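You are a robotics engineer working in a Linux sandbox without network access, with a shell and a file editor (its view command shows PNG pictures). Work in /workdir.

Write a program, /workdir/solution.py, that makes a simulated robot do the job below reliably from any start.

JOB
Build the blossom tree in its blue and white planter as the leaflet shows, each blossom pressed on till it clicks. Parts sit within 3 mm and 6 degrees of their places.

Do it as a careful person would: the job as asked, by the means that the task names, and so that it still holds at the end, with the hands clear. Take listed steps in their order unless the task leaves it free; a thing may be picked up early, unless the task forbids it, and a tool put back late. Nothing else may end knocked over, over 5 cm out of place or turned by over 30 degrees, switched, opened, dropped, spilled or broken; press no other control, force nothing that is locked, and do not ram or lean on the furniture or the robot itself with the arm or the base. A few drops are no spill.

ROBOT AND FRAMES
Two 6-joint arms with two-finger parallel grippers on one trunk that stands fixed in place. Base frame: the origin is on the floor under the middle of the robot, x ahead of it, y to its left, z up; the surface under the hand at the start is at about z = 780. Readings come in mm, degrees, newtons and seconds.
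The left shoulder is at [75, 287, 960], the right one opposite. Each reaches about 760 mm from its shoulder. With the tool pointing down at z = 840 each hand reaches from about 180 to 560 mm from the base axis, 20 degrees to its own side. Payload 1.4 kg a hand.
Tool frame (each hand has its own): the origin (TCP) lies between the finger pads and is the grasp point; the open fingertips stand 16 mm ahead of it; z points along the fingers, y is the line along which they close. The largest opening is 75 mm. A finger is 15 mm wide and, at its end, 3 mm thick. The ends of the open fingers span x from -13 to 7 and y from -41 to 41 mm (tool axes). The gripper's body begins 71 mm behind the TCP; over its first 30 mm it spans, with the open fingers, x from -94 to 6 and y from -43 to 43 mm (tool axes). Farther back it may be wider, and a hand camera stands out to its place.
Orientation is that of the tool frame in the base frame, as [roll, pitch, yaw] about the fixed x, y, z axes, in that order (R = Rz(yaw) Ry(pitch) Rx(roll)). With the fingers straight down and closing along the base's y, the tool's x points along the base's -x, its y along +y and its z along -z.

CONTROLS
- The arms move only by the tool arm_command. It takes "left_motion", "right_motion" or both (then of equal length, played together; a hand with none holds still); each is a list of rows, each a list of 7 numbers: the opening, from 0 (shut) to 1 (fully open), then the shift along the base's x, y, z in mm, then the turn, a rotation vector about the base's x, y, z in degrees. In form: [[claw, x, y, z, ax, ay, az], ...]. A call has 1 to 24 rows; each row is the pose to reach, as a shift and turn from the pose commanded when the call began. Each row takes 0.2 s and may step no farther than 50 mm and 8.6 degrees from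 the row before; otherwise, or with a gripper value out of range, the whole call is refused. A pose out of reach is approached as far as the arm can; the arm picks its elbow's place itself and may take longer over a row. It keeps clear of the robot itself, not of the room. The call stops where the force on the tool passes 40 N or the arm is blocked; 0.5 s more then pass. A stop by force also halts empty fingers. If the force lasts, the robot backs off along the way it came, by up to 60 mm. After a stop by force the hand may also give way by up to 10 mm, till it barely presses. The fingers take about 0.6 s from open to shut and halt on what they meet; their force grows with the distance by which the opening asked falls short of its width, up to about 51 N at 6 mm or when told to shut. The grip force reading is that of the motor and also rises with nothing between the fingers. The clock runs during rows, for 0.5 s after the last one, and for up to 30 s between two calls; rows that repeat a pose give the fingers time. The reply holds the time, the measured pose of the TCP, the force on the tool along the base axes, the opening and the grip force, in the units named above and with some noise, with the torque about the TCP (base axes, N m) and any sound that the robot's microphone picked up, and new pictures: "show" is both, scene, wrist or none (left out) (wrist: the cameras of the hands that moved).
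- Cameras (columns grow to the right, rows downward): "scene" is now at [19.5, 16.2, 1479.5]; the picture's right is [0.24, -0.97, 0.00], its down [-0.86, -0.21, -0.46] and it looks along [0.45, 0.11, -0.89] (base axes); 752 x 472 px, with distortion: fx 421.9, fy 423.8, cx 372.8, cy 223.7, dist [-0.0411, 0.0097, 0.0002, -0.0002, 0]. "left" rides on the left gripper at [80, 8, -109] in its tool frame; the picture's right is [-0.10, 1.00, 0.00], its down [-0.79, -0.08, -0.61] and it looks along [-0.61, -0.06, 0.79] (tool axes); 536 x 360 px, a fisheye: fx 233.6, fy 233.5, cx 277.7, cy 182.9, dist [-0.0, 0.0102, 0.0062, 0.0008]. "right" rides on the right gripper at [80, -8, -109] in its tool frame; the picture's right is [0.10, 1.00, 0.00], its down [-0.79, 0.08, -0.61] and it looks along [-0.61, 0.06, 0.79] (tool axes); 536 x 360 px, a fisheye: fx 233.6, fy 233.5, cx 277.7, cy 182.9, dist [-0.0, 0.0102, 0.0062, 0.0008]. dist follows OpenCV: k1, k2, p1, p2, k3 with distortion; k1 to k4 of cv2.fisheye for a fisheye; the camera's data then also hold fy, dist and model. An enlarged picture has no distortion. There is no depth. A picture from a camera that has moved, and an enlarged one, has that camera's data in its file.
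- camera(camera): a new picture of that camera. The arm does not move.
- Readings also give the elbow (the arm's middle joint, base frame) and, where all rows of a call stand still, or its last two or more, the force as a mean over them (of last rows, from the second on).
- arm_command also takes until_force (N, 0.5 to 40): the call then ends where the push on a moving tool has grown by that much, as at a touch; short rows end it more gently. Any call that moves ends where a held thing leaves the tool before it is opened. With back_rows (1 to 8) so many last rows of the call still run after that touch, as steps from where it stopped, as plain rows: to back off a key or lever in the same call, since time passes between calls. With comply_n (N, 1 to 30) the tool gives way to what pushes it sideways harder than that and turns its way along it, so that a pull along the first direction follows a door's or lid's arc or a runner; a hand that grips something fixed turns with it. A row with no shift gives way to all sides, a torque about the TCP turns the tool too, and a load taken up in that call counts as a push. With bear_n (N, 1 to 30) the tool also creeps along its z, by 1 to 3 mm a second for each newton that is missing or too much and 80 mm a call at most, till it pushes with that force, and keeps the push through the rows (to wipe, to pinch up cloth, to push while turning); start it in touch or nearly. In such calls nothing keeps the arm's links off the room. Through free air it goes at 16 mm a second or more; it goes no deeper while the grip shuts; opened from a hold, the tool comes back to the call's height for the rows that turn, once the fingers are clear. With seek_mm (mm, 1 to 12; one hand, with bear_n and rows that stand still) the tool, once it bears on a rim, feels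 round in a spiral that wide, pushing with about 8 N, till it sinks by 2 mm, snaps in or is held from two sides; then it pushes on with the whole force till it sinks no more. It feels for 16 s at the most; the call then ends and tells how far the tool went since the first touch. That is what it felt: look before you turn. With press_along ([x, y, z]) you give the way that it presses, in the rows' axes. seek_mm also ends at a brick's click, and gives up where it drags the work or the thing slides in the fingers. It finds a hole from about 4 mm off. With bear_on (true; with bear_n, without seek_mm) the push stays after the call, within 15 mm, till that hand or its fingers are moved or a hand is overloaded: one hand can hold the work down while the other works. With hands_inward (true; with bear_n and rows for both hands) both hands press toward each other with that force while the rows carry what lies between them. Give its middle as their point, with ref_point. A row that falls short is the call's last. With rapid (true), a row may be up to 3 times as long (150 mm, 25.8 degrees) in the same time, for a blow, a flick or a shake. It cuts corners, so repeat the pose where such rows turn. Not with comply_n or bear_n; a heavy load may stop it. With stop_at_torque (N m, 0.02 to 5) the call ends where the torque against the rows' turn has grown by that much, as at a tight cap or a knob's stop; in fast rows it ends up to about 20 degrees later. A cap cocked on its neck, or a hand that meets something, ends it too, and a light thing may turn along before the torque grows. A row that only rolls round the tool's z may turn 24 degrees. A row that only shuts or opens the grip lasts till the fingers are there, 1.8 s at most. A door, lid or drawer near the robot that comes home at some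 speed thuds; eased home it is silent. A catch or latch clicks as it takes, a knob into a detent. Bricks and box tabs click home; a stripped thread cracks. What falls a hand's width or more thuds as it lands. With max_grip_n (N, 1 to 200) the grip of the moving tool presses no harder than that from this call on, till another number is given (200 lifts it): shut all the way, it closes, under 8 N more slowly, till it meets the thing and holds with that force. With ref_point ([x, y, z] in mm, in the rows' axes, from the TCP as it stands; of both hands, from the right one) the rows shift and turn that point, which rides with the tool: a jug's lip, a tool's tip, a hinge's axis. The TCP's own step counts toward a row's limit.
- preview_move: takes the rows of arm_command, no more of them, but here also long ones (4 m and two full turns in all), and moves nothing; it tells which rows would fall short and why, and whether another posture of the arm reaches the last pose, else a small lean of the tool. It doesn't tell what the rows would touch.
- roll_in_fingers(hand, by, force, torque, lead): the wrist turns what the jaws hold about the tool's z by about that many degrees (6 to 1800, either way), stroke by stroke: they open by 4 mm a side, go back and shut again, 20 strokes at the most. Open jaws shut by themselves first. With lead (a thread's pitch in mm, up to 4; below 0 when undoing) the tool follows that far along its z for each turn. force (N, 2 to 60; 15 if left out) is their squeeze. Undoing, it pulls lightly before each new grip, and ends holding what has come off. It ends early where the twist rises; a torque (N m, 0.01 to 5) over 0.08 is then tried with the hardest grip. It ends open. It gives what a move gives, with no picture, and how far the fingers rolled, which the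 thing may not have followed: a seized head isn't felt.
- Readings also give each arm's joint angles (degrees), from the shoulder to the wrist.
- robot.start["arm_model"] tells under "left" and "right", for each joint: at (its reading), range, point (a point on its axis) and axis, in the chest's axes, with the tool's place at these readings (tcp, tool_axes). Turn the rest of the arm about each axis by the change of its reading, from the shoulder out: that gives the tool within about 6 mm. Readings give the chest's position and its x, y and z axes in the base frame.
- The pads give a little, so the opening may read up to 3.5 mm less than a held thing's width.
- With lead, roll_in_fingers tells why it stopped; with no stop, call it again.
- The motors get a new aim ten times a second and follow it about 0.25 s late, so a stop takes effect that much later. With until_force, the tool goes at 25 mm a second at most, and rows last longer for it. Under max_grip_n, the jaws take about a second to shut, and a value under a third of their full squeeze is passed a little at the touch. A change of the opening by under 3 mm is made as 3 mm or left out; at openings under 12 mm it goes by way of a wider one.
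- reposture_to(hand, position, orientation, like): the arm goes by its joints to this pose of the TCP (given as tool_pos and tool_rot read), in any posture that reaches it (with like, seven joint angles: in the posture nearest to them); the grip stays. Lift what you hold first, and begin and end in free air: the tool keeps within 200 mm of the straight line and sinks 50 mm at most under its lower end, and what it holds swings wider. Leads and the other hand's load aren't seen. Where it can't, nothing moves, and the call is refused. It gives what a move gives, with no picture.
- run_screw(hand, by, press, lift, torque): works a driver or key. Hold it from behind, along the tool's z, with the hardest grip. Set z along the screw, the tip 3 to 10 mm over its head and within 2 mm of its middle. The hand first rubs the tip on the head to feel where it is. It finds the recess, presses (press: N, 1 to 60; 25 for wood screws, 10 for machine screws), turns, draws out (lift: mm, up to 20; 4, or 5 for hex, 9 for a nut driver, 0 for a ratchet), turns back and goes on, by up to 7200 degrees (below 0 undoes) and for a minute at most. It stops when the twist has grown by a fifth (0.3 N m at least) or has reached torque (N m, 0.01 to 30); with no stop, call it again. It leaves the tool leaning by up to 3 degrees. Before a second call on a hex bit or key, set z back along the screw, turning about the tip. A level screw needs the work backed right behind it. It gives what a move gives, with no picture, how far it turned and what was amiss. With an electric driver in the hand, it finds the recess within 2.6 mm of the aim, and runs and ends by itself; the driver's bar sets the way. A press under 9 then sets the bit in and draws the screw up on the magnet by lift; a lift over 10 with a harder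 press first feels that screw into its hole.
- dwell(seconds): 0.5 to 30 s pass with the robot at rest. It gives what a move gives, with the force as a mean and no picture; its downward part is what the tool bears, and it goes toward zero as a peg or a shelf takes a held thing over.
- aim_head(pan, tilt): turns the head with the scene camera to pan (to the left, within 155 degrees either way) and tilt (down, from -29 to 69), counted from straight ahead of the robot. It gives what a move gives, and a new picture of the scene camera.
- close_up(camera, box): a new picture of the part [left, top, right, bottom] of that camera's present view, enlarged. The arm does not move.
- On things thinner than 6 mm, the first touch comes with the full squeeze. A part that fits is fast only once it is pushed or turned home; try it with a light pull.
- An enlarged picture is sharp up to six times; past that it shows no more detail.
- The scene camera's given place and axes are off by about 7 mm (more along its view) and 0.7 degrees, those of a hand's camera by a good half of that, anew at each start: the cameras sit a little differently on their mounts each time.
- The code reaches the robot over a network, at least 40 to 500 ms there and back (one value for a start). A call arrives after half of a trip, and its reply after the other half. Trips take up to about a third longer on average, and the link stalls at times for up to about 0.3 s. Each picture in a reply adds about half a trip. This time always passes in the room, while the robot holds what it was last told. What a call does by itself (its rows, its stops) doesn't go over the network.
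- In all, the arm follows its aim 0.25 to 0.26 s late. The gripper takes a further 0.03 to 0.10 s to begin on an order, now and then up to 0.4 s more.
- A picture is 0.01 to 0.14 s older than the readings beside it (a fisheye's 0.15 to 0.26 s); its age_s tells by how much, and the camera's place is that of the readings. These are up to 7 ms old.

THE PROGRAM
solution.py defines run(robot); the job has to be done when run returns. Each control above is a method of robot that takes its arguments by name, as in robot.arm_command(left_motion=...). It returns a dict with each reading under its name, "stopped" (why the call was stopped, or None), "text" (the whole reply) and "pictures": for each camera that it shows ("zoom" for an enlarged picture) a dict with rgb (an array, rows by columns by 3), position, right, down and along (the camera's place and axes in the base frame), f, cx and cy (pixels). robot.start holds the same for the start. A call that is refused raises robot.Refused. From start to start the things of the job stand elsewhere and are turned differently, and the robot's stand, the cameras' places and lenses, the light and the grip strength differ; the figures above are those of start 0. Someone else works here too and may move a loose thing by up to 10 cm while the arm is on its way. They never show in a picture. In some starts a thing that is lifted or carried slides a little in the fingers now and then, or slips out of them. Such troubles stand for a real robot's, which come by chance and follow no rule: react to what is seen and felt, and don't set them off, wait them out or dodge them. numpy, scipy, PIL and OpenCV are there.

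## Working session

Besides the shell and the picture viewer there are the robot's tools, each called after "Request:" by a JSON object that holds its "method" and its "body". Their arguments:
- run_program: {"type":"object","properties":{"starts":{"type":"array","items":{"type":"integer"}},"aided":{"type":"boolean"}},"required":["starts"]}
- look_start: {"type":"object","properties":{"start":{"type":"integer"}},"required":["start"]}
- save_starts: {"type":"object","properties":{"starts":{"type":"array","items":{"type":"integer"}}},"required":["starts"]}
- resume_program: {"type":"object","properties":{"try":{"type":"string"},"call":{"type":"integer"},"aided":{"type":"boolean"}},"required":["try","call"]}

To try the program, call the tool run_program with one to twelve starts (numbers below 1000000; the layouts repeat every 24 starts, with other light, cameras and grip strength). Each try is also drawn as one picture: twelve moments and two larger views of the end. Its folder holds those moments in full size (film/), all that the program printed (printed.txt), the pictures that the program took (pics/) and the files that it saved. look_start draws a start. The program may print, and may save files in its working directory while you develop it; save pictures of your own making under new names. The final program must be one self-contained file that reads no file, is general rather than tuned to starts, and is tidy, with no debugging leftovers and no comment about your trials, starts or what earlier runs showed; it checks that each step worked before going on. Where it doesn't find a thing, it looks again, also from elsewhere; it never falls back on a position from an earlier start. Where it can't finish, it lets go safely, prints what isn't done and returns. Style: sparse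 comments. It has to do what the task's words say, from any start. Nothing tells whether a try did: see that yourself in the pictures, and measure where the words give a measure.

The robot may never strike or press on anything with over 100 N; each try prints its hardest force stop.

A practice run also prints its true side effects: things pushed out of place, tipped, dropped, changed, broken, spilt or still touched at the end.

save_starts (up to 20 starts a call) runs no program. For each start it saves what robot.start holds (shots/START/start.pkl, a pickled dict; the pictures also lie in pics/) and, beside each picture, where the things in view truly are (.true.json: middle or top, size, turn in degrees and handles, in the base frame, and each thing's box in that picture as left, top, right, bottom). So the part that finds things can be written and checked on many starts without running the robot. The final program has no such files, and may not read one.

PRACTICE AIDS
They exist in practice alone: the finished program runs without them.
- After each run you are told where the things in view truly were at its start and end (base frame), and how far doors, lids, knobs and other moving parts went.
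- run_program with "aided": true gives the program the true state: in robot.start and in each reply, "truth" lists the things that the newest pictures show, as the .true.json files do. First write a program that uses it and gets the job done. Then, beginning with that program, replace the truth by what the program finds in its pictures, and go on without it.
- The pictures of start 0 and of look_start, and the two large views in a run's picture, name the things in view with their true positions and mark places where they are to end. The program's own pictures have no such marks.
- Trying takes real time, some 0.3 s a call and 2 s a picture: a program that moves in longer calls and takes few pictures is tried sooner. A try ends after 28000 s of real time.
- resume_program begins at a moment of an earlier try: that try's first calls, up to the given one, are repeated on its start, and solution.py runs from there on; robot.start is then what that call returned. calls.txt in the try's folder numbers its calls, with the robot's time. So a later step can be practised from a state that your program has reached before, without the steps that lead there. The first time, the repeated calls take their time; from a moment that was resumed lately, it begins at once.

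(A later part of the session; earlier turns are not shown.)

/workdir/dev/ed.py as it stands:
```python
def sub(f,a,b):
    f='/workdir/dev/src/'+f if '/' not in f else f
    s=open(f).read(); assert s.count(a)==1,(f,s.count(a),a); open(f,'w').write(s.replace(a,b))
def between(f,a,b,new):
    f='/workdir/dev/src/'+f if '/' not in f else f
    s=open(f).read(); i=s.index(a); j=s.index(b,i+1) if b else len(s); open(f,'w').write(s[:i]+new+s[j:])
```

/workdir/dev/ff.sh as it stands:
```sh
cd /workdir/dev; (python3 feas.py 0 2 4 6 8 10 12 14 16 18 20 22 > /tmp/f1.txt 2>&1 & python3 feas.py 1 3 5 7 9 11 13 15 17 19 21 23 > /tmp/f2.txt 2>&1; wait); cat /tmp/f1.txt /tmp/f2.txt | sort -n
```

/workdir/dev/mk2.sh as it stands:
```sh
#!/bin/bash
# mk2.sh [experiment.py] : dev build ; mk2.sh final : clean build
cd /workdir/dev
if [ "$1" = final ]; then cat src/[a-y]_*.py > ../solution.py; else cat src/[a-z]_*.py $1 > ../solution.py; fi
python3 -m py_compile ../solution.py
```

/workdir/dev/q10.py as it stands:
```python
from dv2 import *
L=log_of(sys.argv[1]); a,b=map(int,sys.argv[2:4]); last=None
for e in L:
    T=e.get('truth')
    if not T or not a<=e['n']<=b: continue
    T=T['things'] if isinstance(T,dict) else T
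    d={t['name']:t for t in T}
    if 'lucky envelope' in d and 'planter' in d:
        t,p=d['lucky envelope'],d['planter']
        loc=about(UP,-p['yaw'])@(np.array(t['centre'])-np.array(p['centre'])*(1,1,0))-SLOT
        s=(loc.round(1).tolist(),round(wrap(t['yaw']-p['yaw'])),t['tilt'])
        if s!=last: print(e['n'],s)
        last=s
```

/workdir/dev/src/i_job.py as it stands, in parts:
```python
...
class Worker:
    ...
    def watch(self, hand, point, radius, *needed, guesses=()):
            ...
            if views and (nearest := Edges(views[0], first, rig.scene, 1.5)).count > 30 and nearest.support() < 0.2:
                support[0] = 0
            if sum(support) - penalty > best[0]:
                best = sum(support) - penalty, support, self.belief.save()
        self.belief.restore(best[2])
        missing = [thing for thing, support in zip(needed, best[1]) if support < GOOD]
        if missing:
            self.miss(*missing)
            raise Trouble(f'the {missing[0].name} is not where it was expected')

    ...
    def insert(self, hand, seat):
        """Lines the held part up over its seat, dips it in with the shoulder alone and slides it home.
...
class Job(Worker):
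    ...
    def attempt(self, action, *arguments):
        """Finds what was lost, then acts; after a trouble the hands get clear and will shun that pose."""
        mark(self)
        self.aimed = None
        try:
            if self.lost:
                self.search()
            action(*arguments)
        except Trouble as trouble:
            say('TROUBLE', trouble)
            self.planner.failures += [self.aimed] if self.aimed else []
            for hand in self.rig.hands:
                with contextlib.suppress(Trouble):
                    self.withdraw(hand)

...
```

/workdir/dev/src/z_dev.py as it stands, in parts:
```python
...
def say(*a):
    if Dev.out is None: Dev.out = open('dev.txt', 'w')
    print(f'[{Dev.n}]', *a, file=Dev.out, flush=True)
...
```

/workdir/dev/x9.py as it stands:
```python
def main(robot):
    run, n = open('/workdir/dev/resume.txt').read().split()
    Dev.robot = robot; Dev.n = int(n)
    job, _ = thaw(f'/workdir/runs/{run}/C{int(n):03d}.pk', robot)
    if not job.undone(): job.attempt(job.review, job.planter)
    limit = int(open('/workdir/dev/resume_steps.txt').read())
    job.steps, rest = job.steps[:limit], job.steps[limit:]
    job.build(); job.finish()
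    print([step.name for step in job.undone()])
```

```bash
cd /workdir/dev; cut -c1-170 /workdir/runs/040_start48/dev.txt | grep -v "^   \|look"; python3 q10.py 40:48 500 600; ./mk2.sh x0.py; bash ff.sh | cut -c1-60 | head -30
```

```text
[550] CHECKPOINT 550
[556] PLUMB 0 0.47 [ 0.2  -0.77 -0.01  1.89  0.42  1.97]
[556] PLUMB -9 0.0 [ 0.   -1.03  0.49 -9.    0.    0.  ]
[556] PLUMB 9 0.97 [ 0.32  0.77  0.64  8.87  0.04 -0.04]
[556] REVIEW planter [] 
[556] CHECKPOINT 556
[559] PLUMB 0 0.47 [ 0.18 -0.77 -0.01  1.89  0.42  1.96]
[559] PLUMB -9 0.41 [ 0.19 -1.49  0.52 -8.21  1.46  1.45]
[559] PLUMB 9 0.97 [ 0.29  0.77  0.64  8.92  0.03 -0.08]
[559] REVIEW planter [] 
[559] STRAIGHTEN right 4.0 11.082453971807315 [-0.25  0.84 -0.48]
[567] grasp err [-1.16  0.02  0.07]
[567] before [ 0.26  0.59  1.28  9.14 -0.07 -0.21]
[575] CHECKPOINT 575
[581] PLUMB 0 1.0 [ 0.31 -0.18  0.26 -0.49 -0.07 -0.46]
[581] PLUMB -9 0.57 [ 0.29 -1.99  0.56 -6.28 -0.04 -0.5 ]
[581] PLUMB 9 0.58 [ 0.34  1.3   0.6   6.92 -0.26  0.  ]
[581] REVIEW planter [] 
[581] CHECKPOINT 581
[584] PLUMB 0 1.0 [ 0.3  -0.19  0.26 -0.47 -0.08 -0.43]
[584] PLUMB -9 0.57 [ 0.29 -1.98  0.56 -6.28 -0.06 -0.49]
[584] PLUMB 9 0.58 [ 0.33  1.3   0.6   6.93 -0.27  0.05]
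[584] REVIEW planter [] 
551 ([0.5, -3.3, 846.0], 0, 9)
571 ([0.5, -2.3, 846.0], 0, 7)
572 ([0.5, 0.7, 846.0], 0, 0)
0 edge 223  0 l0.1 w28 t20|l0.5 w10 t26|l3.3 w28 t55|l0.6 w1
1 edge 320  1 r0.5 w28 t30|l1.4 w10 t38|l2.6 w28 t55|l0.9 w1
2 edge 205  2 l0.1 w28 t20|l0.5 w10 t25|l4.0 w28 t55|l0.5 w1
3 edge 377  3 r0.5 w28 t30|l1.6 w10 t43|l2.6 w28 t55|l0.9 w1
4 edge 213  4 l0.1 w28 t20|(C2.1)l0.4 w10 t25|l3.4 w28 t55|l
5 edge 217  5 l0.4 w28 t20|(C2.1)(C2.2)l1.4 w13 t18|l2.4 w28
6 edge 229  6 l0.1 w28 t20|(C2.0)l0.5 w10 t25|l3.0 w28 t55|l
7 edge 330  7 r0.4 w28 t20|l1.2 w10 t38|l2.7 w28 t55|l0.8 w1
8 edge 263  8 r0.1 w28 t20|l0.6 w10 t29|l2.6 w28 t55|l0.5 w1
9 edge 218  9 l0.1 w28 t20|(C2.1)l0.5 w10 t25|l3.0 w28 t55|l
10 edge 252 10 l0.1 w28 t20|(C2.2)(C2.1)(C2.1)l1.5 w13 t28|l
11 edge 328 11 l0.1 w28 t20|l0.7 w10 t29|l2.6 w28 t55|l0.5 w
12 edge 199 12 r0.6 w28 t20|(C2.6)l2.8 w13 t38|l4.6 w5 t50|l
13 edge 289 13 l0.1 w28 t20|(C2.8)l0.6 w10 t29|l2.8 w28 t55|
14 edge 205 14 r0.3 w28 t20|l0.5 w10 t26|l2.9 w28 t55|l0.6 w
15 edge 305 15 l0.4 w28 t20|l4.5 w16 t45|l6.1 w5 t15|l2.2 w1
16 edge 267 16 r0.1 w28 t20|l1.1 w10 t35|r2.9 w28 t55|l0.5 w
17 edge 230 17 l0.3 w28 t20|(C3.8)(C2.1)l0.4 w10 t25|l3.5 w2
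18 edge 262 18 r0.1 w28 t20|l1.9 w10 t44|r2.8 w28 t60|l0.9 w
19 edge 214 19 l0.1 w28 t20|l0.4 w10 t25|l2.9 w28 t55|l0.5 w
20 edge 229 20 l0.1 w28 t20|(C2.6)l0.5 w10 t25|l3.0 w28 t55|
21 edge 298 21 r0.2 w28 t20|(C2.6)l1.2 w10 t35|l2.7 w28 t55|
22 edge 200 22 l1.0 w28 t0|l0.5 w10 t25|l2.9 w28 t10|l0.6 w1
23 edge 335 23 l0.4 w28 t20|l0.8 w10 t29|l2.6 w28 t55|l0.6 w
```

```bash
cd /workdir/dev; grep -c "NONE\|NOC" /tmp/f1.txt /tmp/f2.txt; python3 - <<'EOF'
import sys; sys.path.insert(0,'/workdir/dev')
from ed import *
sub('i_job.py','''        except Trouble as trouble:
            say('TROUBLE', trouble)
''','''        except (Trouble, ValueError) as trouble:
            say('TROUBLE', trouble, '' if isinstance(trouble, Trouble) else __import__('traceback').format_exc())
''')
EOF
./mk2.sh x0.py; df -h /workdir | tail -1
```

```text
/tmp/f1.txt:0
/tmp/f2.txt:1
/dev/vda        252G   13G   69G  16% /
```

Request:
{"method": "run_program", "body": {"starts": [60,61,62,63,64,65,66,67,68,69,70,71], "aided": true}}

```text
start 60: the program ran to its end; ended at 1168 s after 605 calls; force stops 0; side effects: none; picture: runs/041_start60/film.png
truly, at the start (base frame, mm): planter middle [399.0, -81.0, 806.0], turned 96.0 degrees; moss plate middle [263.0, -50.0, 801.0], turned -90.0 degrees; tree trunk middle [440.0, 311.0, 878.0], turned -75.0 degrees; lucky envelope middle [468.0, 204.0, 846.0], turned -75.0 degrees; long branch middle [321.0, 337.0, 837.0], turned -75.0 degrees; short branch middle [347.0, 215.0, 831.0], turned -75.0 degrees; blossom middle [324.0, -308.0, 798.0], turned 116.0 degrees; blossom middle [472.0, -197.0, 790.0], turned 77.0 degrees; blossom middle [395.0, 62.0, 790.0], turned -117.0 degrees; blossom middle [429.0, -291.0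, 798.0], turned 118.0 degrees; blossom middle [227.0, -313.0, 790.0], turned 63.0 degrees; blossom middle [205.0, -220.0, 790.0], turned -86.0 degrees; branch rack middle [389.0, 287.0, 804.0], turned -75.0 degrees; blossom board middle [345.0, -255.0, 786.0], turned -90.0 degrees; parcel middle [545.0, -210.0, 815.0], turned -90.0 degrees; charm mould middle [560.0, 265.0, 793.0], turned 90.0 degrees
truly, at the end (base frame, mm): planter middle [399.0, -81.0, 806.0], turned 96.0 degrees; moss plate middle [399.0, -81.0, 847.0], turned 96.0 degrees; tree trunk middle [401.0, -97.0, 894.0], turned 96.0 degrees; lucky envelope middle [422.0, -37.0, 846.0], turned -85.0 degrees; long branch middle [419.0, -187.0, 909.0], turned 96.0 degrees; short branch middle [408.0, -17.0, 930.0], turned 96.0 degrees; blossom middle [389.0, 8.0, 961.0], turned 168.0 degrees; blossom middle [430.0, -179.0, 947.0], turned 95.0 degrees; blossom middle [428.0, -29.0, 961.0], turned -120.0 degrees; blossom middle [415.0, -226.0, 933.0], turned 170.0 degrees; blossom middle [403.0, -124.0, 966.0], turned 24.0 degrees; blossom middle [399.0, -78.0, 984.0], turned 24.0 degrees; blossom tree leaflet middle [333.0, -570.0, 913.0], turned -91.0 degrees; branch rack middle [389.0, 287.0, 804.0], turned -75.0 degrees; ink pad middle [380.0, 560.0, 788.0], turned -90.0 degrees; blossom board middle [345.0, -255.0, 786.0], turned -90.0 degrees
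The blossom tree is built.

start 61: the program ran to its end; ended at 1156 s after 592 calls; force stops 0; side effects: none; picture: runs/041_start61/film.png
truly, at the start (base frame, mm): planter middle [473.0, 12.0, 806.0], turned -88.0 degrees; moss plate middle [357.0, 77.0, 801.0], turned -85.0 degrees; tree trunk middle [484.0, 351.0, 878.0], turned -89.0 degrees; lucky envelope middle [486.0, 240.0, 846.0], turned -89.0 degrees; long branch middle [375.0, 404.0, 837.0], turned -89.0 degrees; short branch middle [371.0, 279.0, 831.0], turned -89.0 degrees; blossom middle [333.0, -126.0, 790.0], turned 8.0 degrees; blossom middle [296.0, -48.0, 790.0], turned 60.0 degrees; blossom middle [294.0, -249.0, 798.0], turned 118.0 degrees; blossom middle [491.0, -111.0, 790.0], turned 17.0 degrees; blossom middle [503.0, -171.0, 790.0], turned 133.0 degrees; blossom middle [406.0, -252.0, 798.0], turned -171.0 degrees; blossom board middle [373.0, -223.0, 786.0], turned -93.0 degrees; branch rack middle [429.0, 339.0, 804.0], turned -89.0 degrees; parcel middle [595.0, 110.0, 805.0], turned -90.0 degrees; parcel middle [595.0, -160.0, 815.0], turned -90.0 degrees
truly, at the end (base frame, mm): planter middle [473.0, 12.0, 806.0], turned -88.0 degrees; moss plate middle [474.0, 12.0, 847.0], turned -88.0 degrees; tree trunk middle [473.0, 28.0, 894.0], turned -88.0 degrees; lucky envelope middle [448.0, -31.0, 846.0], turned -88.0 degrees; long branch middle [460.0, 119.0, 909.0], turned -88.0 degrees; short branch middle [461.0, -51.0, 930.0], turned -88.0 degrees; blossom middle [466.0, 158.0, 933.0], turned 128.0 degrees; blossom middle [447.0, 112.0, 947.0], turned 127.0 degrees; blossom middle [472.0, 55.0, 966.0], turned 128.0 degrees; blossom middle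 [441.0, -38.0, 961.0], turned -19.0 degrees; blossom middle [478.0, -77.0, 961.0], turned 130.0 degrees; blossom middle [474.0, 9.0, 984.0], turned -89.0 degrees; blossom tree leaflet middle [385.0, -533.0, 913.0], turned -86.0 degrees; branch rack middle [417.0, 337.0, 804.0], turned -91.0 degrees; blossom board middle [373.0, -223.0, 786.0], turned -93.0 degrees; ink pad middle [430.0, 610.0, 788.0], turned -90.0 degrees
The blossom tree is built.

start 62: the program ran to its end; ended at 1119 s after 533 calls; force stops 0; side effects: none; picture: runs/041_start62/film.png
truly, at the start (base frame, mm): planter middle [418.0, 101.0, 806.0], turned -89.0 degrees; moss plate middle [274.0, 146.0, 801.0], turned 5.0 degrees; tree trunk middle [402.0, 479.0, 878.0], turned -101.0 degrees; lucky envelope middle [381.0, 370.0, 846.0], turned -101.0 degrees; long branch middle [306.0, 554.0, 837.0], turned -101.0 degrees; short branch middle [277.0, 432.0, 831.0], turned -101.0 degrees; blossom middle [270.0, -168.0, 798.0], turned 49.0 degrees; blossom middle [471.0, -100.0, 790.0], turned -78.0 degrees; blossom middle [369.0, -19.0, 790.0], turned 135.0 degrees; blossom middle [336.0, -180.0, 798.0], turned -124.0 degrees; blossom middle [330.0, 260.0, 790.0], turned 20.0 degrees; blossom middle [299.0, 16.0, 790.0], turned -51.0 degrees; blossom board middle [337.0, -149.0, 786.0], turned -92.0 degrees; parcel middle [545.0, 210.0, 805.0], turned -90.0 degrees; parcel middle [545.0, 70.0, 810.0], turned -90.0 degrees; parcel middle [545.0, -60.0, 815.0], turned -90.0 degrees
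truly, at the end (base frame, mm): planter middle [418.0, 101.0, 806.0], turned -89.0 degrees; moss plate middle [418.0, 102.0, 847.0], turned -89.0 degrees; tree trunk middle [418.0, 117.0, 894.0], turned -87.0 degrees; lucky envelope middle [393.0, 59.0, 846.0], turned -89.0 degrees; long branch middle [404.0, 208.0, 909.0], turned -87.0 degrees; short branch middle [407.0, 38.0, 930.0], turned -87.0 degrees; blossom middle [424.0, 12.0, 961.0], turned 129.0 degrees; blossom middle [417.0, 144.0, 966.0], turned -16.0 degrees; blossom middle [410.0, 247.0, 933.0], turned -87.0 degrees; blossom middle [419.0, 98.0, 984.0], turned -88.0 degrees; blossom middle [387.0, 50.0, 961.0], turned -15.0 degrees; blossom middle [391.0, 200.0, 947.0], turned -16.0 degrees; blossom tree leaflet middle [346.0, -447.0, 913.0], turned -91.0 degrees; branch rack middle [346.0, 479.0, 804.0], turned -101.0 degrees; bead pouch middle [545.0, -370.0, 787.0], turned -90.0 degrees; charm mould middle [560.0, 415.0, 793.0], turned 90.0 degrees
The blossom tree is built.

start 63: the program ran to its end; ended at 1072 s after 558 calls; force stops 0; side effects: none; picture: runs/041_start63/film.png
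truly, at the start (base frame, mm): planter middle [483.0, 108.0, 806.0], turned 88.0 degrees; moss plate middle [464.0, -51.0, 801.0], turned 170.0 degrees; tree trunk middle [548.0, 389.0, 878.0], turned -86.0 degrees; lucky envelope middle [555.0, 278.0, 846.0], turned -86.0 degrees; long branch middle [436.0, 437.0, 837.0], turned -86.0 degrees; short branch middle [438.0, 312.0, 831.0], turned -86.0 degrees; blossom middle [323.0, -178.0, 790.0], turned -39.0 degrees; blossom middle [453.0, -245.0, 798.0], turned -175.0 degrees; blossom middle [449.0, -156.0, 798.0], turned 143.0 degrees; blossom middle [385.0, 102.0, 790.0], turned 43.0 degrees; blossom middle [389.0, 193.0, 790.0], turned 17.0 degrees; blossom middle [310.0, -3.0, 790.0], turned -155.0 degrees; thank-you card middle [360.0, 650.0, 780.0], turned -90.0 degrees; blossom board middle [462.0, -214.0, 786.0], turned -91.0 degrees; ink pad middle [480.0, 610.0, 788.0], turned -90.0 degrees; branch rack middle [493.0, 374.0, 804.0], turned -86.0 degrees
truly, at the end (base frame, mm): planter middle [483.0, 108.0, 806.0], turned 88.0 degrees; moss plate middle [482.0, 109.0, 847.0], turned 88.0 degrees; tree trunk middle [482.0, 92.0, 894.0], turned 89.0 degrees; lucky envelope middle [511.0, 149.0, 846.0], turned -92.0 degrees; long branch middle [490.0, 1.0, 909.0], turned 89.0 degrees; short branch middle [498.0, 171.0, 930.0], turned 89.0 degrees; blossom middle [517.0, 157.0, 961.0], turned 15.0 degrees; blossom middle [482.0, -37.0, 933.0], turned -128.0 degrees; blossom middle [503.0, 8.0, 947.0], turned 162.0 degrees; blossom middle [482.0, 111.0, 984.0], turned 17.0 degrees; blossom middle [482.0, 198.0, 961.0], turned 17.0 degrees; blossom middle [481.0, 65.0, 966.0], turned -126.0 degrees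; blossom tree leaflet middle [436.0, -548.0, 913.0], turned -86.0 degrees; branch rack middle [494.0, 374.0, 804.0], turned -86.0 degrees; blossom board middle [462.0, -214.0, 786.0], turned -91.0 degrees; ink pad middle [480.0, 610.0, 788.0], turned -90.0 degrees
The blossom tree is built.

start 64: the program ran to its end; ended at 1252 s after 591 calls; force stops 0; side effects: none; picture: runs/041_start64/film.png
truly, at the start (base frame, mm): planter middle [467.0, -56.0, 806.0], turned -87.0 degrees; moss plate middle [330.0, -40.0, 801.0], turned -90.0 degrees; tree trunk middle [447.0, 256.0, 878.0], turned -84.0 degrees; lucky envelope middle [458.0, 146.0, 846.0], turned -84.0 degrees; long branch middle [334.0, 300.0, 837.0], turned -84.0 degrees; short branch middle [340.0, 176.0, 831.0], turned -84.0 degrees; blossom middle [340.0, 63.0, 790.0], turned -105.0 degrees; blossom middle [272.0, -147.0, 790.0], turned 154.0 degrees; blossom middle [438.0, -211.0, 798.0], turned -81.0 degrees; blossom middle [430.0, -313.0, 798.0], turned 50.0 degrees; blossom middle [497.0, -205.0, 790.0], turned -91.0 degrees; blossom middle [322.0, -308.0, 798.0], turned 0.0 degrees; blossom board middle [374.0, -252.0, 786.0], turned -92.0 degrees; branch rack middle [393.0, 240.0, 804.0], turned -84.0 degrees; parcel middle [595.0, -210.0, 815.0], turned -90.0 degrees; parcel middle [595.0, -80.0, 810.0], turned -90.0 degrees
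truly, at the end (base frame, mm): planter middle [467.0, -56.0, 806.0], turned -87.0 degrees; moss plate middle [466.0, -55.0, 847.0], turned -88.0 degrees; tree trunk middle [466.0, -40.0, 894.0], turned -90.0 degrees; lucky envelope middle [443.0, -99.0, 846.0], turned -87.0 degrees; long branch middle [456.0, 51.0, 909.0], turned -90.0 degrees; short branch middle [452.0, -119.0, 930.0], turned -90.0 degrees; blossom middle [443.0, 44.0, 947.0], turned -88.0 degrees; blossom middle [432.0, -105.0, 961.0], turned 125.0 degrees; blossom middle [469.0, -145.0, 961.0], turned -162.0 degrees; blossom middle [466.0, -59.0, 984.0], turned 126.0 degrees; blossom middle [463.0, 90.0, 933.0], turned -18.0 degrees; blossom middle [466.0, -13.0, 966.0], turned -18.0 degrees; blossom tree leaflet middle [408.0, -574.0, 913.0], turned -92.0 degrees; blossom board middle [374.0, -252.0, 786.0], turned -92.0 degrees; ink pad middle [430.0, 560.0, 788.0], turned -90.0 degrees; branch rack middle [393.0, 240.0, 804.0], turned -84.0 degrees
The blossom tree is built.

start 65: the program ran to its end; ended at 1040 s after 544 calls; force stops 0; side effects: none; picture: runs/041_start65/film.png
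truly, at the start (base frame, mm): planter middle [403.0, -40.0, 806.0], turned -91.0 degrees; moss plate middle [293.0, -54.0, 801.0], turned -90.0 degrees; tree trunk middle [413.0, 314.0, 878.0], turned -84.0 degrees; lucky envelope middle [424.0, 203.0, 846.0], turned -84.0 degrees; long branch middle [300.0, 357.0, 837.0], turned -84.0 degrees; short branch middle [307.0, 233.0, 831.0], turned -84.0 degrees; blossom middle [449.0, -165.0, 790.0], turned -40.0 degrees; blossom middle [238.0, -293.0, 798.0], turned -28.0 degrees; blossom middle [375.0, 91.0, 790.0], turned -76.0 degrees; blossom middle [351.0, -273.0, 798.0], turned 109.0 degrees; blossom middle [249.0, -168.0, 790.0], turned 83.0 degrees; blossom middle [358.0, -155.0, 790.0], turned -4.0 degrees; blossom board middle [318.0, -278.0, 786.0], turned -89.0 degrees; parcel middle [545.0, -210.0, 815.0], turned -90.0 degrees; branch rack middle [360.0, 297.0, 804.0], turned -84.0 degrees; parcel middle [545.0, -80.0, 810.0], turned -90.0 degrees
truly, at the end (base frame, mm): planter middle [403.0, -40.0, 806.0], turned -91.0 degrees; moss plate middle [403.0, -39.0, 847.0], turned -91.0 degrees; tree trunk middle [404.0, -24.0, 894.0], turned -90.0 degrees; lucky envelope middle [376.0, -81.0, 846.0], turned -91.0 degrees; long branch middle [393.0, 67.0, 909.0], turned -90.0 degrees; short branch middle [389.0, -103.0, 930.0], turned -90.0 degrees; blossom middle [400.0, 106.0, 933.0], turned 127.0 degrees; blossom middle [403.0, 3.0, 966.0], turned 126.0 degrees; blossom middle [406.0, -129.0, 961.0], turned -161.0 degrees; blossom middle [369.0, -89.0, 961.0], turned 124.0 degrees; blossom middle [380.0, 60.0, 947.0], turned 126.0 degrees; blossom middle [404.0, -43.0, 984.0], turned -18.0 degrees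; blossom tree leaflet middle [357.0, -598.0, 913.0], turned -92.0 degrees; branch rack middle [359.0, 297.0, 804.0], turned -84.0 degrees; blossom board middle [318.0, -278.0, 786.0], turned -89.0 degrees; ink pad middle [380.0, 560.0, 788.0], turned -90.0 degrees
The blossom tree is built.

start 66: the program ran to its end; ended at 1485 s after 612 calls; force stops 0; side effects: none; picture: runs/041_start66/film.png
truly, at the start (base frame, mm): planter middle [468.0, -121.0, 806.0], turned -78.0 degrees; moss plate middle [330.0, -73.0, 801.0], turned -86.0 degrees; tree trunk middle [473.0, 295.0, 878.0], turned -82.0 degrees; lucky envelope middle [488.0, 185.0, 846.0], turned -82.0 degrees; long branch middle [358.0, 335.0, 837.0], turned -82.0 degrees; short branch middle [369.0, 210.0, 831.0], turned -82.0 degrees; blossom middle [365.0, 46.0, 790.0], turned -108.0 degrees; blossom middle [329.0, -351.0, 798.0], turned -169.0 degrees; blossom middle [459.0, 95.0, 790.0], turned -31.0 degrees; blossom middle [269.0, -326.0, 790.0], turned -22.0 degrees; blossom middle [422.0, -259.0, 798.0], turned 32.0 degrees; blossom middle [337.0, -183.0, 790.0], turned 147.0 degrees; thank-you card middle [310.0, 550.0, 780.0], turned -90.0 degrees; ink pad middle [430.0, 510.0, 788.0], turned -90.0 degrees; blossom board middle [401.0, -298.0, 786.0], turned -91.0 degrees; branch rack middle [420.0, 277.0, 804.0], turned -82.0 degrees
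truly, at the end (base frame, mm): planter middle [468.0, -121.0, 806.0], turned -78.0 degrees; moss plate middle [467.0, -120.0, 847.0], turned -78.0 degrees; tree trunk middle [465.0, -106.0, 894.0], turned -77.0 degrees; lucky envelope middle [451.0, -168.0, 846.0], turned -78.0 degrees; long branch middle [435.0, -19.0, 909.0], turned -77.0 degrees; short branch middle [467.0, -186.0, 930.0], turned -77.0 degrees; blossom middle [489.0, -208.0, 961.0], turned 138.0 degrees; blossom middle [469.0, -124.0, 984.0], turned -150.0 degrees; blossom middle [434.0, 20.0, 933.0], turned -77.0 degrees; blossom middle [459.0, -79.0, 966.0], turned 66.0 degrees; blossom middle [446.0, -177.0, 961.0], turned 66.0 degrees; blossom middle [424.0, -29.0, 947.0], turned 138.0 degrees; blossom tree leaflet middle [379.0, -633.0, 913.0], turned -88.0 degrees; blossom board middle [401.0, -298.0, 786.0], turned -91.0 degrees; ink pad middle [430.0, 510.0, 788.0], turned -90.0 degrees; branch rack middle [420.0, 277.0, 804.0], turned -82.0 degrees
The blossom tree is built.

start 67: the program ran to its end; ended at 1198 s after 567 calls; force stops 0; side effects: none; picture: runs/041_start67/film.png
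truly, at the start (base frame, mm): planter middle [417.0, -13.0, 806.0], turned -94.0 degrees; moss plate middle [289.0, -33.0, 801.0], turned -99.0 degrees; tree trunk middle [383.0, 309.0, 878.0], turned -86.0 degrees; lucky envelope middle [391.0, 198.0, 846.0], turned -86.0 degrees; long branch middle [272.0, 356.0, 838.0], turned -86.0 degrees; short branch middle [274.0, 231.0, 831.0], turned -86.0 degrees; blossom middle [292.0, -123.0, 790.0], turned -113.0 degrees; blossom middle [220.0, -139.0, 790.0], turned 85.0 degrees; blossom middle [348.0, -190.0, 798.0], turned 112.0 degrees; blossom middle [463.0, -238.0, 790.0], turned 19.0 degrees; blossom middle [274.0, -285.0, 798.0], turned -151.0 degrees; blossom middle [333.0, -281.0, 798.0], turned 45.0 degrees; blossom board middle [325.0, -244.0, 786.0], turned -90.0 degrees; parcel middle [545.0, -210.0, 815.0], turned -90.0 degrees; bead pouch middle [545.0, -330.0, 787.0], turned -90.0 degrees; blossom tree leaflet middle [324.0, -586.0, 913.0], turned -87.0 degrees
truly, at the end (base frame, mm): planter middle [417.0, -13.0, 806.0], turned -94.0 degrees; moss plate middle [416.0, -12.0, 847.0], turned -94.0 degrees; tree trunk middle [418.0, 3.0, 894.0], turned -96.0 degrees; lucky envelope middle [387.0, -53.0, 846.0], turned -94.0 degrees; long branch middle [417.0, 95.0, 909.0], turned -96.0 degrees; short branch middle [395.0, -74.0, 930.0], turned -96.0 degrees; blossom middle [416.0, -16.0, 984.0], turned 120.0 degrees; blossom middle [429.0, 132.0, 933.0], turned -23.0 degrees; blossom middle [404.0, 89.0, 947.0], turned 121.0 degrees; blossom middle [420.0, 30.0, 966.0], turned 48.0 degrees; blossom middle [409.0, -102.0, 961.0], turned -23.0 degrees; blossom middle [377.0, -59.0, 961.0], turned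 117.0 degrees; blossom tree leaflet middle [324.0, -586.0, 913.0], turned -87.0 degrees; branch rack middle [329.0, 294.0, 804.0], turned -86.0 degrees; ink pad middle [380.0, 560.0, 788.0], turned -90.0 degrees; blossom board middle [325.0, -244.0, 786.0], turned -90.0 degrees
The blossom tree is built.

start 68: the program ran to its end; ended at 1270 s after 607 calls; force stops 0; side effects: none; picture: runs/041_start68/film.png
truly, at the start (base frame, mm): planter middle [402.0, 34.0, 806.0], turned -84.0 degrees; moss plate middle [281.0, 73.0, 801.0], turned -91.0 degrees; tree trunk middle [426.0, 450.0, 878.0], turned -82.0 degrees; lucky envelope middle [441.0, 340.0, 846.0], turned -82.0 degrees; long branch middle [311.0, 490.0, 837.0], turned -82.0 degrees; short branch middle [322.0, 366.0, 831.0], turned -82.0 degrees; blossom middle [289.0, -56.0, 790.0], turned -128.0 degrees; blossom middle [468.0, -147.0, 790.0], turned -150.0 degrees; blossom middle [312.0, 185.0, 790.0], turned 142.0 degrees; blossom middle [272.0, -207.0, 798.0], turned 98.0 degrees; blossom middle [452.0, -88.0, 790.0], turned -31.0 degrees; blossom middle [234.0, -33.0, 790.0], turned -179.0 degrees; blossom board middle [345.0, -155.0, 786.0], turned -90.0 degrees; parcel middle [545.0, 160.0, 805.0], turned -90.0 degrees; branch rack middle [373.0, 432.0, 804.0], turned -82.0 degrees; parcel middle [545.0, -110.0, 815.0], turned -90.0 degrees
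truly, at the end (base frame, mm): planter middle [402.0, 34.0, 806.0], turned -84.0 degrees; moss plate middle [402.0, 35.0, 847.0], turned -84.0 degrees; tree trunk middle [401.0, 50.0, 894.0], turned -82.0 degrees; lucky envelope middle [380.0, -11.0, 846.0], turned -84.0 degrees; long branch middle [380.0, 139.0, 909.0], turned -82.0 degrees; short branch middle [396.0, -30.0, 930.0], turned -82.0 degrees; blossom middle [375.0, -20.0, 961.0], turned -83.0 degrees; blossom middle [403.0, 31.0, 984.0], turned -83.0 degrees; blossom middle [416.0, -55.0, 960.0], turned 62.0 degrees; blossom middle [368.0, 130.0, 947.0], turned 133.0 degrees; blossom middle [382.0, 178.0, 933.0], turned 133.0 degrees; blossom middle [397.0, 76.0, 966.0], turned -155.0 degrees; blossom tree leaflet middle [342.0, -475.0, 913.0], turned -94.0 degrees; branch rack middle [370.0, 430.0, 804.0], turned -82.0 degrees; charm mould middle [560.0, 440.0, 793.0], turned 90.0 degrees; charm mould middle [560.0, 365.0, 793.0], turned 90.0 degrees
The blossom tree is built.

start 69: the program ran to its end; ended at 1914 s after 865 calls; force stops 0; side effects: none; picture: runs/041_start69/film.png
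truly, at the start (base frame, mm): planter middle [509.0, -3.0, 806.0], turned -90.0 degrees; moss plate middle [392.0, -49.0, 801.0], turned -90.0 degrees; tree trunk middle [493.0, 255.0, 878.0], turned -96.0 degrees; lucky envelope middle [482.0, 145.0, 846.0], turned -96.0 degrees; long branch middle [391.0, 321.0, 837.0], turned -96.0 degrees; short branch middle [372.0, 197.0, 831.0], turned -96.0 degrees; blossom middle [512.0, -119.0, 790.0], turned 156.0 degrees; blossom middle [304.0, -236.0, 790.0], turned 49.0 degrees; blossom middle [366.0, -305.0, 798.0], turned -73.0 degrees; blossom middle [439.0, -153.0, 790.0], turned -27.0 degrees; blossom middle [556.0, -205.0, 790.0], turned 31.0 degrees; blossom middle [543.0, -321.0, 792.0], turned 111.0 degrees; blossom board middle [445.0, -255.0, 786.0], turned -90.0 degrees; branch rack middle [437.0, 250.0, 804.0], turned -96.0 degrees; parcel middle [645.0, -210.0, 815.0], turned -90.0 degrees; parcel middle [645.0, -80.0, 810.0], turned -90.0 degrees
truly, at the end (base frame, mm): planter middle [509.0, -3.0, 806.0], turned -90.0 degrees; moss plate middle [508.0, -3.0, 847.0], turned -90.0 degrees; tree trunk middle [509.0, 13.0, 894.0], turned -88.0 degrees; lucky envelope middle [482.0, -45.0, 846.0], turned -90.0 degrees; long branch middle [496.0, 104.0, 909.0], turned -88.0 degrees; short branch middle [496.0, -66.0, 930.0], turned -88.0 degrees; blossom middle [483.0, 96.0, 947.0], turned 127.0 degrees; blossom middle [502.0, 142.0, 933.0], turned 55.0 degrees; blossom middle [508.0, 40.0, 966.0], turned 57.0 degrees; blossom middle [476.0, -53.0, 961.0], turned -26.0 degrees; blossom middle [514.0, -92.0, 961.0], turned 57.0 degrees; blossom middle [509.0, -6.0, 984.0], turned -88.0 degrees;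 blossom tree leaflet middle [420.0, -566.0, 913.0], turned -92.0 degrees; branch rack middle [437.0, 250.0, 804.0], turned -96.0 degrees; ink pad middle [480.0, 560.0, 788.0], turned -90.0 degrees; blossom board middle [444.0, -254.0, 786.0], turned -90.0 degrees
The blossom tree is built.

start 70: the program ran to its end; ended at 1262 s after 550 calls; force stops 0; side effects: none; picture: runs/041_start70/film.png
truly, at the start (base frame, mm): planter middle [405.0, 96.0, 806.0], turned -67.0 degrees; moss plate middle [253.0, 13.0, 801.0], turned 79.0 degrees; tree trunk middle [402.0, 385.0, 878.0], turned -85.0 degrees; lucky envelope middle [412.0, 274.0, 846.0], turned -85.0 degrees; long branch middle [289.0, 430.0, 837.0], turned -85.0 degrees; short branch middle [294.0, 305.0, 831.0], turned -85.0 degrees; blossom middle [452.0, -237.0, 791.0], turned -180.0 degrees; blossom middle [287.0, -96.0, 790.0], turned -3.0 degrees; blossom middle [305.0, -223.0, 798.0], turned 64.0 degrees; blossom middle [222.0, -228.0, 790.0], turned -78.0 degrees; blossom middle [262.0, 151.0, 790.0], turned -161.0 degrees; blossom middle [439.0, -34.0, 790.0], turned 48.0 degrees; blossom board middle [352.0, -170.0, 786.0], turned -84.0 degrees; branch rack middle [348.0, 369.0, 804.0], turned -85.0 degrees; parcel middle [545.0, 160.0, 805.0], turned -90.0 degrees; parcel middle [545.0, 20.0, 810.0], turned -90.0 degrees
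truly, at the end (base frame, mm): planter middle [405.0, 96.0, 806.0], turned -67.0 degrees; moss plate middle [404.0, 97.0, 847.0], turned -67.0 degrees; tree trunk middle [398.0, 111.0, 894.0], turned -68.0 degrees; lucky envelope middle [396.0, 48.0, 846.0], turned 113.0 degrees; long branch middle [355.0, 191.0, 909.0], turned -68.0 degrees; short branch middle [414.0, 32.0, 930.0], turned -68.0 degrees; blossom middle [405.0, 93.0, 984.0], turned -67.0 degrees; blossom middle [345.0, 180.0, 947.0], turned 78.0 degrees; blossom middle [440.0, 14.0, 961.0], turned 77.0 degrees; blossom middle [388.0, 136.0, 966.0], turned 76.0 degrees; blossom middle [391.0, 37.0, 961.0], turned -139.0 degrees; blossom middle [347.0, 230.0, 933.0], turned 4.0 degrees; blossom tree leaflet middle [352.0, -492.0, 913.0], turned -94.0 degrees; branch rack middle [348.0, 369.0, 804.0], turned -85.0 degrees; bead pouch middle [545.0, -420.0, 787.0], turned -90.0 degrees; bead pouch middle [545.0, -325.0, 787.0], turned -90.0 degrees
The blossom tree is built.

start 71: the program ran to its end; ended at 1307 s after 668 calls; force stops 0; side effects: none; picture: runs/041_start71/film.png
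truly, at the start (base frame, mm): planter middle [507.0, 18.0, 806.0], turned -98.0 degrees; moss plate middle [377.0, 13.0, 801.0], turned -91.0 degrees; tree trunk middle [500.0, 374.0, 878.0], turned -96.0 degrees; lucky envelope middle [489.0, 264.0, 846.0], turned -96.0 degrees; long branch middle [398.0, 440.0, 837.0], turned -96.0 degrees; short branch middle [380.0, 316.0, 831.0], turned -96.0 degrees; blossom middle [365.0, 159.0, 790.0], turned 143.0 degrees; blossom middle [472.0, -116.0, 790.0], turned 120.0 degrees; blossom middle [454.0, 194.0, 790.0], turned 157.0 degrees; blossom middle [474.0, -266.0, 798.0], turned -179.0 degrees; blossom middle [392.0, -108.0, 790.0], turned -52.0 degrees; blossom middle [548.0, -156.0, 790.0], turned 127.0 degrees; blossom board middle [416.0, -222.0, 786.0], turned -91.0 degrees; branch rack middle [444.0, 369.0, 804.0], turned -96.0 degrees; parcel middle [645.0, -160.0, 815.0], turned -90.0 degrees; parcel middle [645.0, -30.0, 810.0], turned -90.0 degrees
truly, at the end (base frame, mm): planter middle [507.0, 18.0, 806.0], turned -98.0 degrees; moss plate middle [506.0, 18.0, 847.0], turned -98.0 degrees; tree trunk middle [508.0, 33.0, 894.0], turned -100.0 degrees; lucky envelope middle [474.0, -20.0, 846.0], turned -98.0 degrees; long branch middle [515.0, 125.0, 909.0], turned -100.0 degrees; short branch middle [480.0, -41.0, 930.0], turned -100.0 degrees; blossom middle [463.0, -25.0, 961.0], turned 111.0 degrees; blossom middle [491.0, -71.0, 961.0], turned -174.0 degrees; blossom middle [530.0, 161.0, 933.0], turned -173.0 degrees; blossom middle [505.0, 15.0, 984.0], turned -28.0 degrees; blossom middle [502.0, 120.0, 947.0], turned -31.0 degrees; blossom middle [513.0, 60.0, 966.0], turned -172.0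 degrees; blossom tree leaflet middle [434.0, -527.0, 913.0], turned -89.0 degrees; branch rack middle [444.0, 369.0, 804.0], turned -96.0 degrees; blossom board middle [416.0, -222.0, 786.0], turned -91.0 degrees; ink pad middle [480.0, 610.0, 788.0], turned -90.0 degrees
The blossom tree is built.
```

```bash
cd /workdir/dev; cat >> q21.py <<'EOF'
    print('      yaws',[int((t['yaw']-last['tree trunk']['yaw']+36)%72-36) for t in B])
EOF
python3 q21.py 41; cd ../runs; for d in 041_*; do t=$(grep "TROUBLE\|STRAIGHTEN" $d/dev.txt | sed 's/TROUBLE //; s/the //g; s/is not where it was expected/?/' | cut -c1-60 | head -12 | tr '\n' ';'); echo "$d $t" | cut -c1-600; done
```

```text
041_start60 pla( 0.0  0.0  0.1| 0,0) tru(-0.1 -0.3 -1.2| 0,0) env(-0.6 -0.5  0.0|-1,0) lon(-1.7 -0.3 -2.9| 0,3) sho( 0.8 -1.4 -3.2| 0,4) 4
      yaws [0, -1, 0, 2, 0, 0]
041_start61 pla( 0.0  1.0  0.1| 0,0) tru( 0.0  0.6 -1.2| 0,0) env( 0.1  0.5  0.0| 0,0) lon(-1.6 -0.7 -2.9| 0,4) sho( 0.6  0.0 -3.2| 0,4) 4
      yaws [0, -1, 0, -3, 2, -1]
041_start62 pla(-1.0  0.0  0.1| 0,0) tru( 0.0  0.3 -1.2| 2,0) env(-0.4  1.3  0.0| 0,0) lon(-1.4 -3.6 -2.9| 2,4) sho( 0.9  2.1 -3.2| 2,4) 4
      yaws [0, -1, 0, -1, 0, -1]
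041_start63 pla( 1.0  1.0  0.1| 0,0) tru(-0.0  0.4 -1.2| 1,0) env(-0.0  0.4  0.0| 0,0) lon(-0.9 -2.2 -2.9| 1,4) sho( 1.6  1.4 -3.2| 1,4) 4
      yaws [-2, -1, 1, 0, 0, 1]
041_start64 pla(-1.1 -0.9  0.1|-1,0) tru(-0.0 -0.2 -1.2|-3,0) env(-0.3  0.8  0.0| 0,0) lon(-1.6  3.2 -2.9|-3,4) sho( 0.2 -4.1 -3.2|-3,4) 4
      yaws [2, -1, 0, 0, 0, 0]
041_start65 pla(-1.0 -0.0  0.1| 0,0) tru(-0.0  0.7 -1.2| 1,0) env(-0.5  0.7  0.0| 0,0) lon(-1.0 -3.3 -2.9| 1,4) sho( 1.3  1.3 -3.2| 1,4) 4
      yaws [1, 0, 1, -2, 0, 0]
041_start66 pla(-1.2 -0.8  0.1| 0,0) tru( 0.7  0.2 -1.2| 1,0) env( 0.4  0.6  0.0| 0,0) lon(-0.8 -2.5 -2.9| 1,4) sho( 1.5 -0.3 -3.2| 1,4) 4
      yaws [-1, -1, 0, -1, -1, -1]
041_start67 pla(-0.9 -1.1  0.1| 0,0) tru(-0.0 -0.1 -1.2|-2,0) env(-0.0 -0.1  0.0| 0,0) lon(-1.9  1.0 -2.9|-2,3) sho( 0.5 -3.5 -3.2|-2,4) 4
      yaws [0, 1, 1, 0, 1, -3]
041_start68 pla(-1.0  0.1  0.1| 0,0) tru(-0.0  0.7 -1.2| 2,0) env( 0.5  0.4  0.0| 0,0) lon(-0.9 -2.4 -2.9| 2,3) sho( 1.1  1.5 -3.2| 2,4) 4
      yaws [-1, -1, 0, -1, -1, -1]
041_start69 pla(-0.0 -1.0  0.1| 0,0) tru( 0.0 -0.0 -1.2| 2,0) env(-0.0  0.0  0.0| 0,0) lon(-1.2 -4.4 -2.9| 2,4) sho( 1.1  1.2 -3.2| 2,4) 4
      yaws [-1, -1, 1, -10, 1, 0]
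041_start70 pla(-1.3 -0.5  0.1| 0,0) tru(-0.5 -0.6 -1.2|-1,0) env(-1.3 -0.0  0.0| 0,0) lon(-1.2 -0.4 -2.9|-1,3) sho( 0.5 -2.5 -3.2|-1,4) 4
      yaws [1, 2, 1, 0, 1, 0]
041_start71 pla( 0.1 -1.0  0.1| 0,0) tru( 1.0 -1.1 -1.2|-2,0) env( 0.2 -0.4  0.0| 0,0) lon(-1.3  1.6 -2.9|-2,3) sho( 0.3 -4.3 -3.2|-2,4) 4
      yaws [-5, -2, -1, 0, -3, 0]
041_start60 
041_start61 
041_start62 
041_start63 [322] blossom ? ;
041_start64 
041_start65 
041_start66 [166] STRAIGHTEN right 2.5 7.500000000000003 [-0.09  0.41 -0;[173] envelope ? ;[184] STRAIGHTEN right 3.3 7.500000000000003 [-0.15  0.69 -0;[204] STRAIGHTEN right 3.3 7.500000000000003 [-0.15  0.69 -0;
041_start67 [294] short branch ? ;[521] blossom ? ;
041_start68 [152] left arm stopped: out of reach ;[172] left arm stopped: out of reach ;[195] left arm stopped: out of reach ;
041_start69 
041_start70 
041_start71 [210] STRAIGHTEN right 3.2 7.500000000000003 [ 0.12  0.86 -0;[231] STRAIGHTEN right 3.2 7.500000000000003 [ 0.12  0.86 -0;[471] left hand does not get to blossom ;
```

```bash
cd /workdir/dev; for s in 66 71; do grep -v "look[0-9]\|^   \|hover\|CHECK" /workdir/runs/041_start$s/dev.txt | cut -c1-130 | awk '/PLAN envelope/{f=1} /PLAN long/{f=0} f' | head -60; python3 q10.py 41:$s 140 260 | tail -22 | tr '\n' ' '; echo; done
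```

```text
[114] PLAN envelope right 2.7 28 [ 0.   -8.79 51.77] [ 0.    0.87 -0.5 ] goal
[124] grasp err [-0.43  0.53  0.19]
[125] width 27.5 28
[128] lifted 11 -0.1 27.5 burden 0.1
[129] lifted 34.0 -1.5 27.5 burden -0.0
[132] risen 36.3 34.0
[136] head insight 0.07
[138] spotter [ 51.67  15.36 133.6  -36.39  83.3  -48.26] 0.73
[149] PECK [ 0.88 -1.94 -5.83] [-0.2 -0.6 -0.2]
[151] seen [ 0.24 -1.73 -6.34] [-0.61  1.44 -0.12]
[155] sunk [ 0.74 -0.64  1.03 -0.03 -0.32  0.27] [-1.1 -0.3  0. ]
[159] left [ 0.86  1.3   0.83  8.53 -0.35  2.87]
[166] PLUMB 0 0.5 [ 0.22 -0.27  0.04  3.65  3.85 -0.73]
[166] PLUMB -9 0.0 [ 0.   -1.03  0.49 -9.    0.    0.  ]
[166] PLUMB 9 0.95 [ 0.63  0.74  0.61  8.69  0.21 -0.34]
[166] REVIEW planter [] 
[166] STRAIGHTEN right 2.5 7.500000000000003 [-0.09  0.41 -0.91]
[173] TROUBLE the envelope is not where it was expected 
[181] PLUMB 0 0.51 [ 0.14 -0.31  0.01  4.13  3.65 -0.94]
[181] PLUMB -9 0.0 [ 0.   -1.03  0.49 -9.    0.    0.  ]
[181] PLUMB 9 0.95 [ 0.68  0.68  0.61  8.7   0.12 -0.44]
[181] REVIEW planter [] 
[184] PLUMB 0 0.5 [ 0.13 -0.2   0.04  3.76  3.9  -0.8 ]
[184] PLUMB -9 0.0 [ 0.   -1.03  0.49 -9.    0.    0.  ]
[184] PLUMB 9 0.95 [ 0.59  0.75  0.61  8.68  0.15 -0.4 ]
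[184] REVIEW planter [] 
[184] STRAIGHTEN right 3.3 7.500000000000003 [-0.15  0.69 -0.71]
[192] grasp err [-0.24 -0.   -0.21]
[192] before [ 0.54  0.48  1.06  8.81 -0.05 -0.27]
[204] PLUMB 0 0.5 [ 0.15 -0.21  0.04  3.84  3.94 -0.77]
[204] PLUMB -9 0.0 [ 0.   -1.03  0.49 -9.    0.    0.  ]
[204] PLUMB 9 0.95 [ 0.6   0.74  0.6   8.68  0.27 -0.39]
[204] REVIEW planter [] 
[204] STRAIGHTEN right 3.3 7.500000000000003 [-0.15  0.69 -0.71]
[212] grasp err [-0.12 -0.57 -0.75]
[212] before [ 0.57  0.52  1.13  8.87  0.03 -0.24]
[224] PLUMB 0 0.96 [ 0.58  0.03  0.25 -0.1   0.48 -0.35]
[224] PLUMB -9 0.56 [ 0.08 -1.14  0.55 -6.03  3.98 -1.38]
[224] PLUMB 9 0.53 [ 0.52  0.68  0.5   6.27 -3.16 -0.04]
[224] REVIEW planter [] 
140 ([-0.9, 3.9, 872.0], 0, 0) 142 ([-0.3, 1.8, 865.0], 0, 0) 145 ([-1.5, 1.0, 865.0], 0, 0) 146 ([-0.5, 0.8, 866.0], 0, 0) 149 ([0.0, -1.4, 855.0], 0, 1) 152 ([0.4, 0.6, 846.0], 0, 0) 156 ([0.6, -3.5, 846.0], 0, 9) 196 ([0.6, 1.6, 846.0], 0, 2) 197 ([0.2, -0.4, 846.0], 0, 1) 198 ([0.6, -3.5, 846.0], 0, 9) 216 ([0.4, 0.6, 846.0], 0, 0) 219 ([0.4, 0.6, 846.0], 0, 1) 252 ([0.4, 0.6, 846.0], 0, 0) 
[144] PLAN envelope left 2.6 28 [ 0.   -8.52 52.52] [ 0.    0.82 -0.57] goal
[153] grasp err [-0.86 -0.48  0.01]
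[154] width 27.8 28
[156] lifted 11 1.1 27.8 burden -0.2
[157] lifted 34.0 2.0 27.8 burden -0.1
[159] risen 32.0 34.0
[162] head insight 0.0
[163] spotter [ -0.65 -13.73 145.3   -3.83  36.32 -32.29] 0.73
[189] PECK [-1.18 -0.3  -4.69] [ 0.3  0.  -0.2]
[191] seen [-0.92  0.1  -5.66] [0.92 1.25 0.26]
[195] sunk [ 1.2   0.76  7.92  0.89  0.59 -0.38] [-0.4  0.6  0.3]
[200] sunk [0.11 0.07 0.52 0.18 0.79 0.21] [-0.5 -1.3  0.1]
[204] left [-0.06  0.44  0.71  7.91 -0.15  0.51]
[210] PLUMB 0 1.0 [-0.1  -1.31 -0.32  5.3  -0.38 -0.21]
[210] PLUMB -9 0.48 [-0.15 -1.7   0.55 -7.4  -1.42 -1.81]
[210] PLUMB 9 1.0 [-0.23  0.88  0.63  8.46 -0.21 -0.14]
[210] REVIEW planter [] 
[210] STRAIGHTEN right 3.2 7.500000000000003 [ 0.12  0.86 -0.5 ]
[218] grasp err [-0.21 -1.2  -2.01]
[219] grasp err [ 0.24 -0.39 -0.06]
[219] before [-0.29  0.44  0.81  8.3  -0.26  1.13]
[231] PLUMB 0 1.0 [-0.33  0.86  0.7  -4.86 -0.13 -0.48]
[231] PLUMB -9 1.0 [-0.22 -1.43  0.6  -8.1  -0.28 -0.37]
[231] PLUMB 9 0.62 [-0.28  1.23  0.46  7.95  0.42  1.36]
[231] REVIEW planter [] 
[231] STRAIGHTEN right 3.2 7.500000000000003 [ 0.12  0.86 -0.5 ]
[239] grasp err [ 0.3  -0.73 -1.64]
[239] before [-0.33 -0.95  0.8  -7.3  -0.16 -0.08]
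[251] PLUMB 0 1.0 [-0.25 -0.22  0.17 -0.15 -0.17 -0.38]
[251] PLUMB -9 1.0 [-0.15 -2.63  0.1  -3.23 -0.28 -0.48]
[251] PLUMB 9 0.64 [-0.27  1.21  0.58  7.65  0.16  0.39]
[251] REVIEW planter [] 
170 ([0.1, 0.6, 865.0], 0, 1) 171 ([-0.1, 1.6, 866.0], 0, 0) 172 ([0.9, 1.7, 865.0], 0, 0) 173 ([1.9, 1.9, 866.0], 0, 0) 174 ([1.4, -1.2, 864.0], 0, 1) 177 ([2.1, 0.9, 866.0], 0, 0) 180 ([-0.9, 0.5, 866.0], 0, 0) 181 ([0.8, 2.7, 866.0], 0, 0) 182 ([0.1, 0.6, 865.0], 0, 0) 183 ([0.9, 1.7, 865.0], 0, 0) 186 ([-0.1, 1.6, 865.0], 0, 0) 189 ([-0.9, 0.5, 856.0], 0, 1) 192 ([-0.1, 1.6, 853.0], 0, 2) 196 ([0.1, 0.6, 852.0], 0, 2) 197 ([0.1, 0.6, 846.0], 0, 1) 201 ([-0.3, -3.5, 846.0], 0, 8) 222 ([-0.3, -3.5, 846.0], 0, 7) 223 ([-0.2, 2.6, 846.0], 0, 6) 224 ([0.1, 0.6, 846.0], 0, 2) 225 ([-0.2, 2.6, 846.0], 0, 7) 244 ([0.2, -0.4, 846.0], 0, 1) 245 ([0.2, -0.4, 846.0], 0, 0) 
```

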